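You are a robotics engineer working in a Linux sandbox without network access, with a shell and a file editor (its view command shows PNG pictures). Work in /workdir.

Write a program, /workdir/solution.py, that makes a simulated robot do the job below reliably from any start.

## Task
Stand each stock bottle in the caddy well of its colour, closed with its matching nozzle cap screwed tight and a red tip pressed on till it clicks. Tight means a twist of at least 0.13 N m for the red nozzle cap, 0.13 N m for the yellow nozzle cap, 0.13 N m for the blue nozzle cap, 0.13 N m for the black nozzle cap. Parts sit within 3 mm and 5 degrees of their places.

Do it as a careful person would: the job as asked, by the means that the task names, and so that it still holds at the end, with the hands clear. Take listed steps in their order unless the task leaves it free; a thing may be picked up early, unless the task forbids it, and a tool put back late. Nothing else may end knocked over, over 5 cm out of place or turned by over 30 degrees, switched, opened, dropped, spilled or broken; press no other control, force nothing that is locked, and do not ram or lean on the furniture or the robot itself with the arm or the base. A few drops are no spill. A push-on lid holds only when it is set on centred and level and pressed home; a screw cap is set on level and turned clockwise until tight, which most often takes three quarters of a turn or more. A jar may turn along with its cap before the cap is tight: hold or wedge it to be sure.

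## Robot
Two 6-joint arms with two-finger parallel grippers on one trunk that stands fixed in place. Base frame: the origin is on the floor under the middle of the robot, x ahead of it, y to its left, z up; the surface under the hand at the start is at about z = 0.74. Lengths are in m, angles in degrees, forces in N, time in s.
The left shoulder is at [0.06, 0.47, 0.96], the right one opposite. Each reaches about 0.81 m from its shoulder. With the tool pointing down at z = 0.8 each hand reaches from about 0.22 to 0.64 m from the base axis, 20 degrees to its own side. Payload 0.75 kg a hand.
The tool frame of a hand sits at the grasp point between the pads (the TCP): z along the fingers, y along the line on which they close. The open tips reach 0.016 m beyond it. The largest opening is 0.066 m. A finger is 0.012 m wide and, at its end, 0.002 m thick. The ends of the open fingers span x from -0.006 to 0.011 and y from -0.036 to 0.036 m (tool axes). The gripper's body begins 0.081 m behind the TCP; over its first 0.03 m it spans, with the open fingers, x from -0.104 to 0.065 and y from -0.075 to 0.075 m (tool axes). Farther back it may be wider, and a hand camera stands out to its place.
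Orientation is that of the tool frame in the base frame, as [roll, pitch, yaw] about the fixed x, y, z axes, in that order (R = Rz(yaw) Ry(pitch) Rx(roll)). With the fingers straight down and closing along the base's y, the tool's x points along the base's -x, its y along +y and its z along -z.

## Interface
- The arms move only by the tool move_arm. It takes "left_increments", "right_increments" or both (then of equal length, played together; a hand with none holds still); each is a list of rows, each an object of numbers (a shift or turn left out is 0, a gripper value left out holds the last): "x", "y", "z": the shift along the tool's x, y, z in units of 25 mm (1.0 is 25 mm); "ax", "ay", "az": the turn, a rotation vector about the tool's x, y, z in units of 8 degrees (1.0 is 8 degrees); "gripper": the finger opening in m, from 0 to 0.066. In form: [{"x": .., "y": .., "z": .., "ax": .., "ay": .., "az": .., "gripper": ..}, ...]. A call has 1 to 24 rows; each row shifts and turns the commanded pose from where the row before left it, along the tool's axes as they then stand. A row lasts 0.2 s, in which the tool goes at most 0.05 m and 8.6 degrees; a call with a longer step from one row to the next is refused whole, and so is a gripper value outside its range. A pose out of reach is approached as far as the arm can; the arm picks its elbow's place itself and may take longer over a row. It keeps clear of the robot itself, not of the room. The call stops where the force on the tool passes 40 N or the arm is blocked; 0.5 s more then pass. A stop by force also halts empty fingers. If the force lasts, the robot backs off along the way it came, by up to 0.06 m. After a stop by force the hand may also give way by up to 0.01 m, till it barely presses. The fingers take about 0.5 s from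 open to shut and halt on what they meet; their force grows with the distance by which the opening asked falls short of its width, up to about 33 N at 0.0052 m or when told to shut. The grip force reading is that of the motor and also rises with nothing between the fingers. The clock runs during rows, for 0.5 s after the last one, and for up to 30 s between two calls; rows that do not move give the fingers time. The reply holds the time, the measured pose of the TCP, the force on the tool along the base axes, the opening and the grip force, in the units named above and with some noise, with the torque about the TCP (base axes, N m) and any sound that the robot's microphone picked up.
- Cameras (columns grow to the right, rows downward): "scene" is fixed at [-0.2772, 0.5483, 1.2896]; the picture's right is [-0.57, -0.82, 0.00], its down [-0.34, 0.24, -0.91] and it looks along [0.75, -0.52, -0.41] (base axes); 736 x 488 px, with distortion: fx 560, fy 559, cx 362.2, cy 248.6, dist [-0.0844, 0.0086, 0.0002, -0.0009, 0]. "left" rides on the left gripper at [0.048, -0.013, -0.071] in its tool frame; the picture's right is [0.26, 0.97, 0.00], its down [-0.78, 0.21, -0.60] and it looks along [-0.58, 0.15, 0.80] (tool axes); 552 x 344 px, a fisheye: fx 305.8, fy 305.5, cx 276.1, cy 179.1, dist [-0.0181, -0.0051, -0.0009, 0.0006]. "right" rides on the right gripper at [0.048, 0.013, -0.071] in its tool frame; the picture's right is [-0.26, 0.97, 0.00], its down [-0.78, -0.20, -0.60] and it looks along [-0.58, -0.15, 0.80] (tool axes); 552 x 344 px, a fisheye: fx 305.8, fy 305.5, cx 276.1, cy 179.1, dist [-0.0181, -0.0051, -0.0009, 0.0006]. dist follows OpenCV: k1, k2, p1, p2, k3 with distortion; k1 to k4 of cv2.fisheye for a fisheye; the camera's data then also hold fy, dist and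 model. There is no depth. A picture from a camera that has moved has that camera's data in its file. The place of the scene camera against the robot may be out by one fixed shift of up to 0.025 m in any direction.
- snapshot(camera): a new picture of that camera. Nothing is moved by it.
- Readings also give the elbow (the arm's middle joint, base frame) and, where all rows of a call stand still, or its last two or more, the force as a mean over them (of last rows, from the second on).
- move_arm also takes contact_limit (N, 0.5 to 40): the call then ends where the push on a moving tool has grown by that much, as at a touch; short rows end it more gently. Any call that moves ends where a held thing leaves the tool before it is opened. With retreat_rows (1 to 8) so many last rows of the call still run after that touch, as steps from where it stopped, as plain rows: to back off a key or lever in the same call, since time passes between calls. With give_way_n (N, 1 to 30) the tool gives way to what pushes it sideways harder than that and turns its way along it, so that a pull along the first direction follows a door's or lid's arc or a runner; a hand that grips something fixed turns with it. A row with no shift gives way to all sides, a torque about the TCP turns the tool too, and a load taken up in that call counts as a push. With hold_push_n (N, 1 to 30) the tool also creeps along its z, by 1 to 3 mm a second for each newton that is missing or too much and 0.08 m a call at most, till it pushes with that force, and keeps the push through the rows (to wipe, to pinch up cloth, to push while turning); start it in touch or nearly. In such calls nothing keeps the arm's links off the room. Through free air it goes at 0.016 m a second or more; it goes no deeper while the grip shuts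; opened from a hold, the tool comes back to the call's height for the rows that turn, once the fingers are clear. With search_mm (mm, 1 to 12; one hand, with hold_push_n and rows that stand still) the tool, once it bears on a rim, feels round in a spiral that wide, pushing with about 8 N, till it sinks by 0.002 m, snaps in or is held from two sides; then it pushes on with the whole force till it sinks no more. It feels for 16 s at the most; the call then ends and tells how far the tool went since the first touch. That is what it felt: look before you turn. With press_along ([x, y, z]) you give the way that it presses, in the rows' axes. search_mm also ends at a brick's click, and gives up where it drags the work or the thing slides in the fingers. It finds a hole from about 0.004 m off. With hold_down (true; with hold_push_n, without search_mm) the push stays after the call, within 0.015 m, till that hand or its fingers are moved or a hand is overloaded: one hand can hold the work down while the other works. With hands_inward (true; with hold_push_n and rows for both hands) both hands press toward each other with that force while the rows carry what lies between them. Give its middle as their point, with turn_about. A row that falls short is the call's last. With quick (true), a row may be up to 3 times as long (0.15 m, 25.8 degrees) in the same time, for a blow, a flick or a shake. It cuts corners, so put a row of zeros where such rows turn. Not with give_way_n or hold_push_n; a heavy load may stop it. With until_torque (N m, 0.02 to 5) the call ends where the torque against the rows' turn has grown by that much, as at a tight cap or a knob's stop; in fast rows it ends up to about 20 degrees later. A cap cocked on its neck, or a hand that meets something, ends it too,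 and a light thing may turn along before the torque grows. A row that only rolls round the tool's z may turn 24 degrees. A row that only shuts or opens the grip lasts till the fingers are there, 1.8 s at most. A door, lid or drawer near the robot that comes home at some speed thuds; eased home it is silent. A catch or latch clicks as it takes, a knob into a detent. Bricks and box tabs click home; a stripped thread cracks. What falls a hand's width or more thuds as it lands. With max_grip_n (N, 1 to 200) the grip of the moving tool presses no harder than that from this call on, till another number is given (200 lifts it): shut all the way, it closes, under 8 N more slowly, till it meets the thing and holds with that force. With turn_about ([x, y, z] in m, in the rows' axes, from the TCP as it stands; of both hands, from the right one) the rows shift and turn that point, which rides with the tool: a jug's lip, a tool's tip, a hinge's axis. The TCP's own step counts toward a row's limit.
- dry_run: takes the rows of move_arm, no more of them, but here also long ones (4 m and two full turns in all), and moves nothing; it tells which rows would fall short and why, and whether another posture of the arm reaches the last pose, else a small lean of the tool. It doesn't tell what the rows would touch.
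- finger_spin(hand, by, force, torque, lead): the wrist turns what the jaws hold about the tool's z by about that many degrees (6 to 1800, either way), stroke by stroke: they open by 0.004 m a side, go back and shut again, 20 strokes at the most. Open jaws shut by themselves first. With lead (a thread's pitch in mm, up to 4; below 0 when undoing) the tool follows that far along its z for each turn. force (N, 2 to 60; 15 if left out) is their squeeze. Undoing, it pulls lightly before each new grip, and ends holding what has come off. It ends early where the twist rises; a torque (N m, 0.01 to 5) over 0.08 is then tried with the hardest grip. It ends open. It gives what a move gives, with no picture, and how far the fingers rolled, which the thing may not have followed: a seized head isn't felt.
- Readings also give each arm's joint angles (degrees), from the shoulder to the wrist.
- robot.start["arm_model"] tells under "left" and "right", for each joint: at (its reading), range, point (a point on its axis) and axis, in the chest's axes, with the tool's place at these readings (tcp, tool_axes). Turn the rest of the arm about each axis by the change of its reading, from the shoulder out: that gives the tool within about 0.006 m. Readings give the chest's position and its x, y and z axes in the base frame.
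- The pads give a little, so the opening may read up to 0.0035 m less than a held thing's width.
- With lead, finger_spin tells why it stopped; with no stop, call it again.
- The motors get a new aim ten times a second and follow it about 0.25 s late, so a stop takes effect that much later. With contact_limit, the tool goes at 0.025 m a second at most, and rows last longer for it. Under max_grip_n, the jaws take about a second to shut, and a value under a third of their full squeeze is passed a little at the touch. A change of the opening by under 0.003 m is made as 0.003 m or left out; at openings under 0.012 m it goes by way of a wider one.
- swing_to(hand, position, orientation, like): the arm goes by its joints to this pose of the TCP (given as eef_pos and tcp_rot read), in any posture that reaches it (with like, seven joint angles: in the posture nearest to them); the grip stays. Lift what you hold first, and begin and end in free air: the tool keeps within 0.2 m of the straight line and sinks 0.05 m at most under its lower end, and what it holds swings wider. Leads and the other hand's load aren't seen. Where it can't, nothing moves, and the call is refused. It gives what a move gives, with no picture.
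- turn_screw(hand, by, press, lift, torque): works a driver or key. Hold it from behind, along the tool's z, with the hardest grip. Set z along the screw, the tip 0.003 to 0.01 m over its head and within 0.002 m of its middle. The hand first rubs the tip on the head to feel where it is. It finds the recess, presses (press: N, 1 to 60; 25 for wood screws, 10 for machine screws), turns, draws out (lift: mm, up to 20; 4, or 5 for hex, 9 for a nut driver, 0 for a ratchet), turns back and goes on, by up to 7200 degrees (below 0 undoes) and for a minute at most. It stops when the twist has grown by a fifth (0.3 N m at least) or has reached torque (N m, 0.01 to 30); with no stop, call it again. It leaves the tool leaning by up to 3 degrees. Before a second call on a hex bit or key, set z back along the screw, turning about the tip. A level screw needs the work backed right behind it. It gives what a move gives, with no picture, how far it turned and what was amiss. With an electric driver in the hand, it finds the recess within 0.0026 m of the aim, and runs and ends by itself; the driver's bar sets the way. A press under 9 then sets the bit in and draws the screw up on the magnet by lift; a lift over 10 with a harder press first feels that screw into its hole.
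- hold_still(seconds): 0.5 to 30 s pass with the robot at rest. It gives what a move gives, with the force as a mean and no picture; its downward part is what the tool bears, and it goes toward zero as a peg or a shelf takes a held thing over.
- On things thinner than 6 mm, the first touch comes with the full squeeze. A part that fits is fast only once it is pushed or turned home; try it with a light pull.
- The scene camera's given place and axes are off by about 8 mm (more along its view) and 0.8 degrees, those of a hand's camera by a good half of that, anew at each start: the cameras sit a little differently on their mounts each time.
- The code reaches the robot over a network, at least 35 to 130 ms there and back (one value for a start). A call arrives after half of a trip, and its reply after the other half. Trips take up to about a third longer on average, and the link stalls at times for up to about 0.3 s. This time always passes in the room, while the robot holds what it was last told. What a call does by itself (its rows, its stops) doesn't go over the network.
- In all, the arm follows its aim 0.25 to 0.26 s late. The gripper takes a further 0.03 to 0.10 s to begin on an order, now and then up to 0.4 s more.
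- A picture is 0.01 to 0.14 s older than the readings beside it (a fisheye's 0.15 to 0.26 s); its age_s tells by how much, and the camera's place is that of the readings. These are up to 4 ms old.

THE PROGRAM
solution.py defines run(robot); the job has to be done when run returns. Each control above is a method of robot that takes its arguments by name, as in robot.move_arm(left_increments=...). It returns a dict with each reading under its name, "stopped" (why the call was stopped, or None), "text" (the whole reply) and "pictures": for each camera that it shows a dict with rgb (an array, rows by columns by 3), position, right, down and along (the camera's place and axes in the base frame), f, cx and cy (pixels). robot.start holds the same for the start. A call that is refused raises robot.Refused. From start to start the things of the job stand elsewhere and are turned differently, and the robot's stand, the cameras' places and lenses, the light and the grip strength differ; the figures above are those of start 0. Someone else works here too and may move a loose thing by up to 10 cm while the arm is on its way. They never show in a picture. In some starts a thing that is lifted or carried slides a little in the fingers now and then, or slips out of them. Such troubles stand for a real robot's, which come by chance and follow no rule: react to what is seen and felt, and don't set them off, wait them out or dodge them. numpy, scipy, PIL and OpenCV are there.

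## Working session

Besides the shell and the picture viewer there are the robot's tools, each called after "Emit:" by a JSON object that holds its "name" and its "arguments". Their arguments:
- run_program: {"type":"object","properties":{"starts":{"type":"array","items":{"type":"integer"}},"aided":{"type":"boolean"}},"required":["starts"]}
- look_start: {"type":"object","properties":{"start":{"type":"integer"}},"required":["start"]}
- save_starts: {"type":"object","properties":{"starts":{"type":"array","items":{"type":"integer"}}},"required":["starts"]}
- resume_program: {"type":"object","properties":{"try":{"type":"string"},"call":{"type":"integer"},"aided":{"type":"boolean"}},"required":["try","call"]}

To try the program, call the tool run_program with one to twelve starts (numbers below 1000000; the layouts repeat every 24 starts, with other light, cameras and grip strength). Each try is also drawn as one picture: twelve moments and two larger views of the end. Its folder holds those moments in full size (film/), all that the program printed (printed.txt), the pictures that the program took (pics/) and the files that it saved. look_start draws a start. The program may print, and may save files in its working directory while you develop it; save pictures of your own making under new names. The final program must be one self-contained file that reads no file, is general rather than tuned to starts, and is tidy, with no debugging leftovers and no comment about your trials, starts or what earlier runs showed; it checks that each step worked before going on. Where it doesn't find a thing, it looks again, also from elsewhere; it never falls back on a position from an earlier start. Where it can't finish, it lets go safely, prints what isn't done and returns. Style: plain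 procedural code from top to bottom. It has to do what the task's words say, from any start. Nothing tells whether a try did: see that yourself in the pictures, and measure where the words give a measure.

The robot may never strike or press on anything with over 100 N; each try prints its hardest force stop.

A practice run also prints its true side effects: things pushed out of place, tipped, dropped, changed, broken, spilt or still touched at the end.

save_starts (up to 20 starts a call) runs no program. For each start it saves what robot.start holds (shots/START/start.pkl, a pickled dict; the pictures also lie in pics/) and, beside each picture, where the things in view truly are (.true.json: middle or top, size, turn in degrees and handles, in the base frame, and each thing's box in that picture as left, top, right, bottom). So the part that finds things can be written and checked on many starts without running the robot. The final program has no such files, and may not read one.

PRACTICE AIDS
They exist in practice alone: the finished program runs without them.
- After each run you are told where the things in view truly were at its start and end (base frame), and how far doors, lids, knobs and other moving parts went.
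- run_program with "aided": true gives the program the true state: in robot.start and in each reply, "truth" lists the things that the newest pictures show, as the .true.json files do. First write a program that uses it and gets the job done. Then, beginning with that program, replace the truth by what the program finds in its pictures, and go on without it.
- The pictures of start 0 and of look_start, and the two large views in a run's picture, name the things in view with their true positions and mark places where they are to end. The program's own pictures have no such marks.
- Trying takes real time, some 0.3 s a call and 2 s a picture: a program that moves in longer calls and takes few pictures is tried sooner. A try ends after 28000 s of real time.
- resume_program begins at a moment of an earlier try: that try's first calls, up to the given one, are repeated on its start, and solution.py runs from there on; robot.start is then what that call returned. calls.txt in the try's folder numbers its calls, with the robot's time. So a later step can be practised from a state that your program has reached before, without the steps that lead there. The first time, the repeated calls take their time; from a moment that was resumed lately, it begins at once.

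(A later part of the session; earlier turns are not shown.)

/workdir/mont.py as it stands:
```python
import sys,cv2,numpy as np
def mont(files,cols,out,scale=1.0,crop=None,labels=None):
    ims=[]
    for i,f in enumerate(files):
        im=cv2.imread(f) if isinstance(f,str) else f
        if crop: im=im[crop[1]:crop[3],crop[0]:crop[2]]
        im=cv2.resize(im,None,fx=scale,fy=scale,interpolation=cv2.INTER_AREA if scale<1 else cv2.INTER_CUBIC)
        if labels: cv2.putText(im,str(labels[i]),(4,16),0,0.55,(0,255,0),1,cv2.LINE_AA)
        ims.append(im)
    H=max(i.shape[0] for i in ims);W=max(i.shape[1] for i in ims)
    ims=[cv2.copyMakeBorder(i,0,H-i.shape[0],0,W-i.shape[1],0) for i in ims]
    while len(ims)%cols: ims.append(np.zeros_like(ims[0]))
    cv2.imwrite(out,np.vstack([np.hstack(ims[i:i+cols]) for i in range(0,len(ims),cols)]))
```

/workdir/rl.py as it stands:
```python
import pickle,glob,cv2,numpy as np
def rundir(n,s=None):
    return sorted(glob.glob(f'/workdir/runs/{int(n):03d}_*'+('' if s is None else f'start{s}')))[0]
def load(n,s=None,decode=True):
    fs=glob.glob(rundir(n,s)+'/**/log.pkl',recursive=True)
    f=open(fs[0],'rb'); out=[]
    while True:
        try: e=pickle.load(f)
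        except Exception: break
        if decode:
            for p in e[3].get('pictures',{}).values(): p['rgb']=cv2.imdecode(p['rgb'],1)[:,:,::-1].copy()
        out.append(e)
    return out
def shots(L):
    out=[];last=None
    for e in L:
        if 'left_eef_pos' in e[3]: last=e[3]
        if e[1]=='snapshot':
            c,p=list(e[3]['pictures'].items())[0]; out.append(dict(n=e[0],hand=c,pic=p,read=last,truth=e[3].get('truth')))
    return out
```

View /workdir/v/a.png

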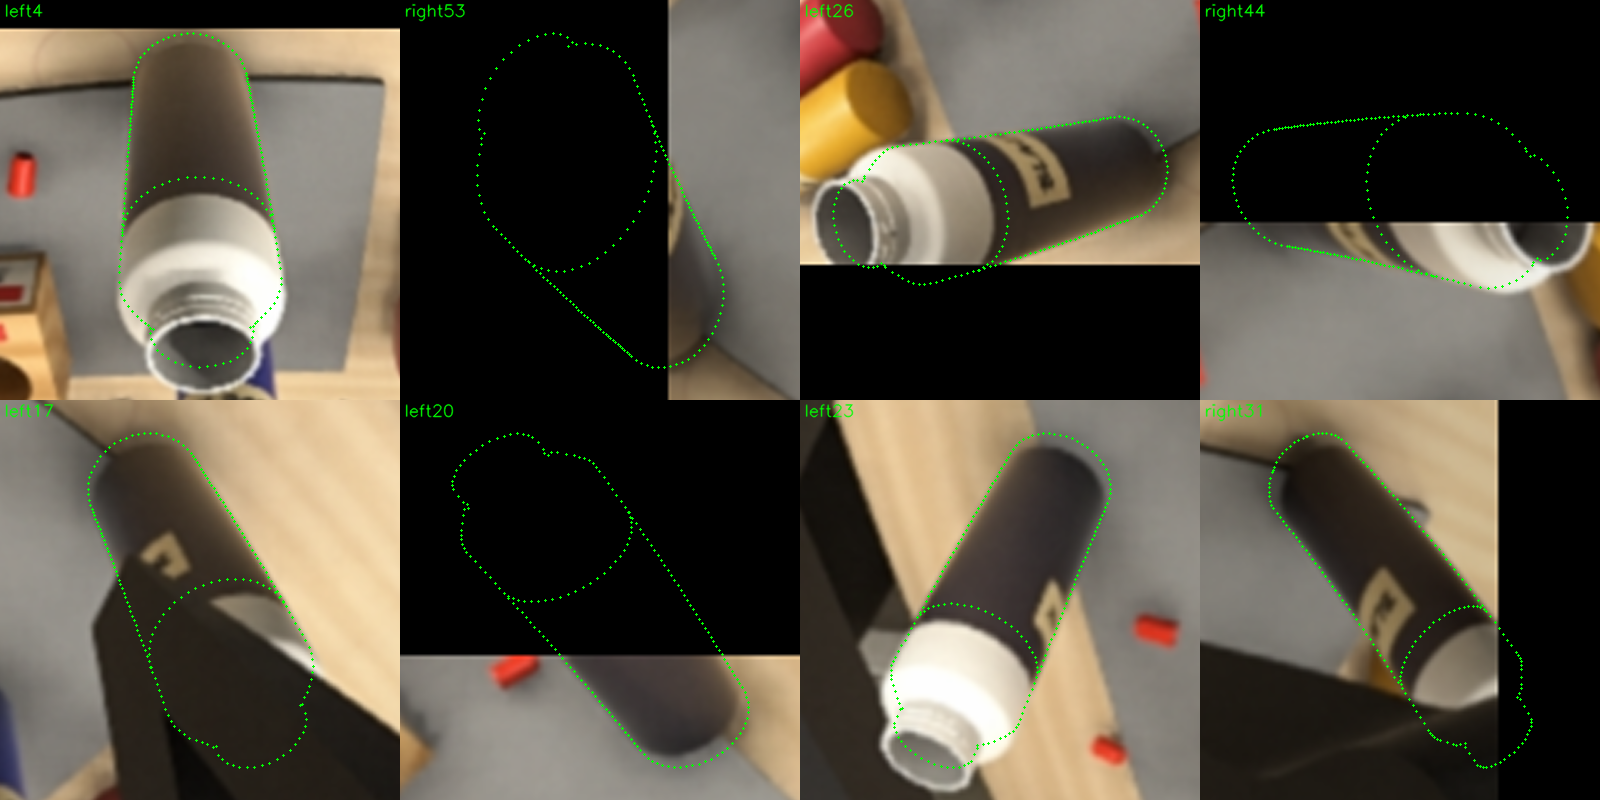

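```bash
cd /workdir && tail -n 40 exp/common.py exp/e5.py exp/e6.py exp/e7.py exp/e8.py | cut -c1-260; python3 - <<'E'
import rl
L=rl.load(12,53,False)
for e in L[95:121]:
    r=e[3]
    if 'right_torque' in r: print(e[0],e[1],{k:(len(v) if isinstance(v,list) else v) for k,v in e[2].items()},r['t'],r['stopped'],r['right_torque'],r['right_opening'],r['right_gripper_force'],r['right_joint angles'][-1])
print(L[110][3]['text'])
E
```

```text
==> exp/common.py <==
import time
np.set_printoptions(linewidth=200,suppress=True,precision=2)
CAL={53:dict(left=([0.33,-0.04,-0.37,-1.97,-1.93,0.3],[-4.94,3.24,-0.41]),right=([-0.49,-0.22,0.34,0.51,0.44,1.48],[-0.1,2.44,1.53]))}
def begin(robot,st=53):
    job['robot']=robot=_Log(robot); take_in(robot.start)
    for h in HANDS:
        arms[h]['offsets']=np.array(CAL[st][h][0])*DEG; arms[h]['base']=SHOULDER[h]+np.array(CAL[st][h][1])/1000
    return robot
def say(tag,h,p=None,R=None):
    r=job['reply']; a,A=tool_pose(h)
    s='%s t%.1f'%(tag,r['t'])
    s+=' p'+str(a*1000) if p is None else ' e'+str((a-p)*1000)+str(turn_vector(A@R.T)/DEG)
    print(s,'F',r[h+'_contact_force'],'T',r[h+'_torque'],'o',r[h+'_opening'],r[h+'_gripper_force'],r['stopped'] or '',[l for l in r['text'].split('\n') if not l.startswith(('left_','right_','chest','head','t:','left joints','right joints'))] or '')
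def jgo(h,p,R,speed=1):
    q=inverse(arms[h]['base'],np.array(p,float),R); assert np.isfinite(q).all(),p
    return follow(h,paced(h,np.linspace(joints(h),q,30),speed))
def peek(cam,*names):
    r=job['robot'].snapshot(camera=cam)
    for t in r.get('truth',[]):
        if any(n in t['name'] for n in names): print('   #',t['name'],t['centre'],t['yaw'],t['tilt'])
    return r.get('truth',[])
def radial(h,p): return np.arctan2(p[1]-SHOULDER[h][1],p[0]-SHOULDER[h][0])/DEG
def pusher(h):
    arm=arms[h]; B=arm['base']; aim=[arm['read']-sag(joints(h))+arm['slack']]
    def to(qs,**o):
        P=[forward(SHOULDER[h],x) for x in [aim[0]]+list(qs)]; aim[0]=qs[-1]
        return send(h,rows_through(P),**o)
    def pushed(p,R,F):
        q=inverse(B,p,R,joints(h)); J=joint_twists(B,q,p)
        d=COMPLIANCE*(J[:3].T@[0,0,-F])
        return q-arm['offsets']-sag(q)+d+np.sign(d)*STICTION*[0,1,1,0,0,0]*.5
    return to,pushed

==> exp/e5.py <==
def run(robot):
    robot=begin(robot); h='right'; B=arms[h]['base']
    S=np.array([0.311,-0.031,0.74]); p=S+[0,0,.162+.018]; R=tool_axes(60,0,-160)
    glide(h,p+[0,0,.004],R,1); settle(h,p+[0,0,.004],R); say('near',h,p,R)
    p=p-[0,0,.007]
    glide(h,p,R,0.1); say('on',h,p,R)
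    q=inverse(B,p,R); arm=arms[h]
    aim=[arm['read']-sag(q)+arm['slack']]
    def to(qs,**o):
        P=[forward(SHOULDER[h],x) for x in [aim[0]]+list(qs)]; aim[0]=qs[-1]
        return send(h,[row_between(a,b) for a,b in zip(P,P[1:])],**o)
    def pushed(z,spin,F):
        q=inverse(B,p-[0,0,z],tool_axes(60,0,spin)); J=joint_twists(B,q,p)
        d=COMPLIANCE*(J[:3].T@[0,0,-F])
        return q-arm['offsets']-sag(q)+d+np.sign(d)*STICTION*[0,1,1,0,0,0]
    for F in (5,10,15,20):
        to([pushed(0,-160,F)]*2); say('F%d'%F,h,p,R)
    peek('left','black')
    s=-160; 
    for k in range(8):
        to([pushed(0.004*(s+160+d)/320,s+d,20) for d in (13,27,40,40)]); s+=40; say('s%d'%s,h,p,tool_axes(60,0,s))
        if k%2: peek('left','black')
    print('CALL',robot._n)
    to([pushed(0.004,s,F) for F in (10,5,0,0)]); say('rel',h,p,tool_axes(60,0,s))
    set_fingers(h,0.05); to([pushed(0.004,x,0) for x in np.linspace(160,-20,10)]); s=-20; set_fingers(h,0); say('shut',h,p,tool_axes(60,0,s))
    to([pushed(0.004,s,F) for F in (5,10,15,20,20)])
    for k in range(6):
        to([pushed(0.004,s+d,20) for d in (5,10,15,15)]); s+=15; say('s%d'%s,h,p,tool_axes(60,0,s))
        if k%2: peek('left','black')

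==> exp/e6.py <==
def run(robot):
    robot=begin(robot); h='left'
    S=np.array([0.311,-0.031,0.74]); R=tool_axes(-75,80,0); p=S+[0,0,.07]-R@[0.003,0,0.0]
    glide(h,p-R[:,2]*.06,R,0.7); settle(h,p-R[:,2]*.06,R); say('pre',h,p,R); peek(h,'black')
    glide(h,p,R,0.3); settle(h,p,R); say('at',h,p,R); set_fingers(h,0); say('shut',h,p,R); T=peek(h,'black')
    h='right'; c=[t['centre'] for t in T if t['name']=='black stock bottle'][0]
    p=np.array([c[0],c[1],0.74+.162+.018]); R=tool_axes(60,0,-160)
    glide(h,p+[0,0,.004],R,1); settle(h,p+[0,0,.004],R); say('near',h,p,R)
    print('CALL',robot._n)
    p=p-[0,0,.008]
    to,pushed=pusher(h)
    to([pushed(p+[0,0,z],R,F) for z,F in ((.009,0),(.006,0),(.003,0),(0,0),(0,3),(0,6),(0,6))]); say('on',h,p,R)
    peek('left','black')
    s=-160; 
    for k in range(8):
        to([pushed(p-[0,0,0.004*(s+160+d)/320],tool_axes(60,0,s+d),6) for d in (8,16,24,32,40,40)],until_torque=0.25); s+=40; say('s%d'%s,h,p,tool_axes(60,0,s))
        if k%2 or job['reply']['stopped']: peek('left','black')
        if job['reply']['stopped']: break
    print('CALL',robot._n)
    if job['reply']['stopped']: return
    p=p-[0,0,.004]
    to([pushed(p,tool_axes(60,0,s),F) for F in (3,0,0)]); say('rel',h,p,tool_axes(60,0,s))
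    set_fingers(h,0.05); to([pushed(p,tool_axes(60,0,x),0) for x in np.linspace(160,-20,10)]); s=-20; set_fingers(h,0); say('shut',h,p,tool_axes(60,0,s))
    for k in range(8):
        to([pushed(p,tool_axes(60,0,s+d),3) for d in (4,8,12,15,15)],until_torque=0.25); s+=15; say('s%d'%s,h,p,tool_axes(60,0,s))
        if k%2 or job['reply']['stopped']: peek('left','black')
        if job['reply']['stopped']: break

==> exp/e7.py <==
def run(robot):
    robot=begin(robot); h='right'; arms[h]['slack']=STICTION*[0,1,1,0,0,2]
    for k in range(14):
        send(h,[{'az':2/8},{}]); r=job['reply']; print(k,r[h+'_torque'][2],'%.1f'%(joints(h)[5]/DEG),end=' | ')
        if 'sound' in r['text']: print(r['text'])
        if k%7==6: peek('left','black nozzle')
    for k in range(3):
        send(h,[{'az':5/8},{'az':5/8},{}]); r=job['reply']; print(k,r[h+'_torque'][2],'%.1f'%(joints(h)[5]/DEG),end=' | ')
    say('end',h); peek('left','black')
    set_fingers(h,0.06); p,R=tool_pose(h); glide(h,p+[0,0,.05],R); T=peek(h,'black','tip')
    h='right'; p=np.array([0.334,-0.12,0.746])
    jgo(h,[0.37,-0.2,1.0],tool_axes(45,0,-90)); jgo(h,p+[0.03,-0.03,.1],tool_axes(45,0,180-40)); set_fingers(h,0.03); T=peek(h,'tip')
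    print('CALL',robot._n)

==> exp/e8.py <==
def run(robot):
    robot=begin(robot); h='right'
    c=np.array([0.3335,-0.1197,0.7463]); R=tool_axes(93,35,180); g=np.array([0.0034,0.0003,0.013]); p=c-R@g
    set_fingers(h,0.026)
    glide(h,p-R[:,2]*.03,R,0.7); settle(h,p-R[:,2]*.03,R); say('pre',h,p,R)
    glide(h,p,R,0.25); settle(h,p,R); say('at',h,p,R); peek(h); set_fingers(h,0); say('shut',h,p,R); peek(h)
    glide(h,p+[0,0,.04],R,0.4); say('up',h); 
    glide(h,np.array([0.33,-0.17,0.96]),R,1)
    R=tool_axes(60,55,0); jgo(h,[0.27,-0.09,0.97],R)
    top=np.array([0.304,-0.024,0.926]); p=top+[0,0,0.018]-R@g
    glide(h,p,R,0.5); settle(h,p,R); say('over',h,p,R); T=peek(h,'black n')
    for k in range(2):
        T=peek('left'); tip=[np.array(t['centre']) for t in T if 'tip' in t['name'] and t['centre'][2]>0.85]
        if not tip: T=peek('scene'); tip=[np.array(t['centre']) for t in T if 'tip' in t['name'] and t['centre'][2]>0.85]
        print([t for t in T if 'tip' in t['name'] and t['centre'][2]>0.85])
        break
    p=tool_pose(h)[0]+(top+[0,0,.018]-tip[0]); settle(h,p,R); say('over',h,p,R)
    print('CALL',robot._n)
    to,pushed=pusher(h)
    to([pushed(p-[0,0,z],R,0) for z in (.004,.008,.012,.015,.015)]); say('in',h,p,R)
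    def tp():
        for t in peek(h):
            if 'tip' in t['name'] and t['centre'][2]>0.85: print('  #',t['centre'],t['tilt'])
    tp()
    for z,F in ((.019,0),(.021,2),(.022,6),(.022,10),(.022,15),(.022,20),(.022,25)):
        to([pushed(p-[0,0,z],R,F)]*3); r=job['reply']; print(z,F,(tool_pose(h)[0]-p)*1000,r[h+'_contact_force'],r['stopped'],[k for k in r if 'sound' in k],[l for l in r['text'].split('\n') if 'sound' in l or 'click' in l]); tp()
    print('CALL',robot._n)
    to([pushed(p-[0,0,.022],R,0)]*3); set_fingers(h,0.03); tp()Traceback (most recent call last):
  File "<stdin>", line 6, in <module>
IndexError: list index out of range
```

```bash
cd /workdir && python3 - <<'E'
import rl
for run in (11,12):
  L=rl.load(run,53,False); print(run,len(L))
  for e in L[-42:]:
    r=e[3]
    if 'right_torque' in r: print(e[0],{k:(len(v) if isinstance(v,list) else v) for k,v in e[2].items() if 'incr' not in k},r['t'],r['stopped'],r['right_torque'][2],r['right_opening'],r['right_gripper_force'],r['right_joint angles'][-1],r['right_eef_pos'][2],r['right_contact_force'][2],r.get('heard',''))
print([e for e in L if 'right_torque' in e[3]][-1][3]['text'][:900])
E
```

```text
11 44
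2 {} 64.5 None -0.03 0.0372 25.3 -91.6 0.9197 0.3 
4 {} 67.0 None -0.02 0.0372 25.2 -91.7 0.9198 -0.1 
5 {} 68.0 None -0.05 0.0372 25.1 -91.7 0.9198 -0.3 
6 {} 69.0 None -0.03 0.0372 25.1 -91.7 0.9199 0.1 
7 {} 70.0 None -0.05 0.0372 25.1 -91.7 0.9201 -0.6 
8 {} 71.5 None -0.06 0.0372 24.7 -91.7 0.9202 0.0 
10 {} 74.8 None -0.02 0.0372 25.8 -161.3 0.9237 -1.0 
11 {} 75.8 None -0.06 0.0372 24.4 -161.4 0.9239 0.7 
12 {} 76.8 None -0.02 0.0372 25.1 -161.4 0.9236 0.3 
13 {} 77.8 None -0.03 0.0372 25.1 -161.4 0.9234 0.6 
14 {} 79.8 None 0.0 0.0372 24.9 -161.4 0.9107 5.5 
16 {'until_torque': 0.25} 81.7 None 0.06 0.0372 24.8 -121.8 0.9101 5.0 
17 {'until_torque': 0.25} 83.5 None 0.1 0.0372 25.3 -81.7 0.9096 5.2 
19 {'until_torque': 0.25} 85.4 None 0.1 0.0372 24.6 -41.8 0.909 5.4 
20 {'until_torque': 0.25} 87.2 None 0.04 0.0372 24.8 -1.6 0.9085 6.2 
22 {'until_torque': 0.25} 89.1 None 0.09 0.0372 24.9 38.5 0.9083 5.5 
23 {'until_torque': 0.25} 90.9 None 0.05 0.0372 24.9 78.3 0.9076 7.3 
25 {'until_torque': 0.25} 92.8 None 0.07 0.0372 25.2 118.4 0.9071 8.9 
26 {'until_torque': 0.25} 94.5 None 0.11 0.0372 24.9 158.2 0.9066 7.8 
28 {} 95.8 None 0.08 0.0372 25.2 158.5 0.9067 -1.6 
29 {} 96.8 None 0.04 0.0501 0.1 158.7 0.9068 -0.9 
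30 {} 99.4 None -0.04 0.0501 0.0 -20.7 0.9086 -1.0 
31 {} 100.4 None -0.03 0.0372 24.9 -21.0 0.9086 1.5 
32 {'until_torque': 0.25} 102.4 None 0.08 0.0372 25.1 -6.7 0.9083 4.3 
33 {'until_torque': 0.25} 104.0 None 0.07 0.0372 24.6 8.2 0.9081 4.3 
35 {'until_torque': 0.25} 105.7 None 0.06 0.0372 25.6 23.1 0.9084 4.8 
36 {'until_torque': 0.25} 107.3 None 0.05 0.0372 25.6 38.1 0.9082 5.5 
38 {'until_torque': 0.25} 109.0 None 0.09 0.0372 24.3 53.3 0.908 3.3 
39 {'until_torque': 0.25} 110.6 None 0.1 0.0372 25.5 68.1 0.9078 6.0 
41 {'until_torque': 0.25} 112.3 None 0.12 0.0372 24.8 83.0 0.9075 7.6 
42 {'until_torque': 0.25} 113.9 None 0.29 0.0372 25.2 98.1 0.9072 7.8 
12 30
0 {} 113.9 None 0.28 0.0372 25.4 98.1 0.9071 7.0 
1 {} 114.9 None 0.3 0.0372 24.5 99.8 0.9071 8.2 
2 {} 115.9 None 0.29 0.0372 25.5 101.6 0.907 8.9 
3 {} 116.9 None 0.3 0.0372 24.7 103.8 0.907 4.1 
4 {} 117.9 None 0.3 0.0372 24.5 105.7 0.907 7.0 
5 {} 118.9 None 0.3 0.0372 25.3 107.7 0.907 3.0 
6 {} 119.9 None 0.39 0.0372 25.1 109.7 0.907 6.0 
7 {} 120.9 None 0.44 0.0372 24.6 111.5 0.9073 3.9 
9 {} 122.0 None 0.45 0.0372 24.8 113.5 0.9069 2.6 
10 {} 123.0 None 0.52 0.0372 25.0 115.6 0.9069 2.2 
11 {} 124.0 None 0.66 0.0372 25.0 117.4 0.9069 3.2 
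12 {} 125.0 None 0.52 0.0372 24.7 119.3 0.9069 3.3 
13 {} 126.0 None 0.47 0.0372 24.9 121.3 0.907 2.2 
14 {} 127.0 None 0.43 0.0375 25.2 123.4 0.9069 0.6 
15 {} 128.0 None 0.49 0.0375 24.6 125.6 0.9069 3.9 
17 {} 129.3 None 0.31 0.0375 25.6 135.8 0.9068 4.8 
18 {} 131.0 None 0.55 0.0369 24.6 145.6 0.9066 6.0 
19 {} 132.3 None 0.43 0.0375 25.2 155.8 0.9064 2.9 
21 {} 133.4 None 0.09 0.0597 0.0 156.5 0.906 0.4 
22 {} 135.2 None 0.03 0.0597 0.0 156.6 0.953 -2.6 
24 {} 140.7 None -0.01 0.0597 0.0 -11.0 0.9886 1.7 
25 {} 143.9 None -0.02 0.0597 0.0 -96.0 1.0003 -0.4 
26 {} 149.3 None 0.04 0.0597 0.0 64.5 0.8947 1.5 
27 {} 152.3 None 0.04 0.0597 0.0 139.4 0.8461 2.1 
28 {} 153.3 None 0.04 0.0297 0.2 139.5 0.8459 2.1 
t: 153.3
left_eef_pos: [0.304, -0.0338, 0.8038]
left_tcp_rot: [177.9, 77.1, 101.2]
left_contact_force: [0.4, 0.2, 0.3]
left_mean force: [0.36, 0.0, -0.04]
left_torque: [0.06, 0.04, -0.02]
left_opening: 0.0465
left_gripper_force: 24.4
left_joint angles: [57.7, 46.0, 0.0, 111.5, -22.5, -55.9, 8.1]
left_elbow: [0.197, 0.2532, 1.126]
right_eef_pos: [0.3665, -0.1493, 0.8459]
right_tcp_rot: [179.3, -0.1, 87.3]
right_contact_force: [0.7, -0.1, 2.1]
right_mean force: [1.23, 0.35, 1.46]
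right_torque: [-0.04, 0.08, 0.04]
right_opening: 0.0297
right_gripper_force: 0.2
right_joint angles: [46.5, 26.2, 0.0, 95.4, -0.6, 57.8, 139.5]
right_elbow: [0.1879, -0.3349, 1.2029]
right joints allow a turn about the tool's z of: [30.0, -310.0]
chest position: [-0.0002, -0.0001, 0.96]
chest axes: [[1.0, 0.0, 0.0], [0.0, 1.0, 0.0], [0.0, 0.0, 1.0]]
```

```bash
cd /workdir && export OMP_NUM_THREADS=1
python3 - <<'E'
import rl
from mont import mont
ims=[];lab=[]
for run in (8,11,13):
    S=rl.shots(rl.load(run,53))
    for s in S:
        if s['hand']!='scene': ims.append(s['pic']['rgb'][:,:,::-1].copy()); lab.append('%d %s %d'%(run,s['hand'],s['n']))
print(lab)
keep=[i for i,l in enumerate(lab) if l.startswith('8') or l in('11 left 3','11 left 15') or l.startswith('13')][:20]
mont([ims[i] for i in keep],4,'v/a.png',.8,labels=[lab[i] for i in keep])
E
```

```text
['8 left 7', '8 left 15', '8 left 25', '8 right 33', '8 right 40', '8 right 47', '8 left 50', '8 left 55', '8 right 56', '8 left 58', '8 right 59', '11 left 3', '11 left 9', '11 left 15', '11 left 18', '11 left 21', '11 left 24', '11 left 27', '11 left 34', '11 left 37', '11 left 40', '11 left 43', '13 right 10', '13 right 12', '13 right 19', '13 left 20', '13 right 25', '13 right 27', '13 right 29', '13 right 31', '13 right 33', '13 right 35', '13 right 37', '13 right 39']
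```

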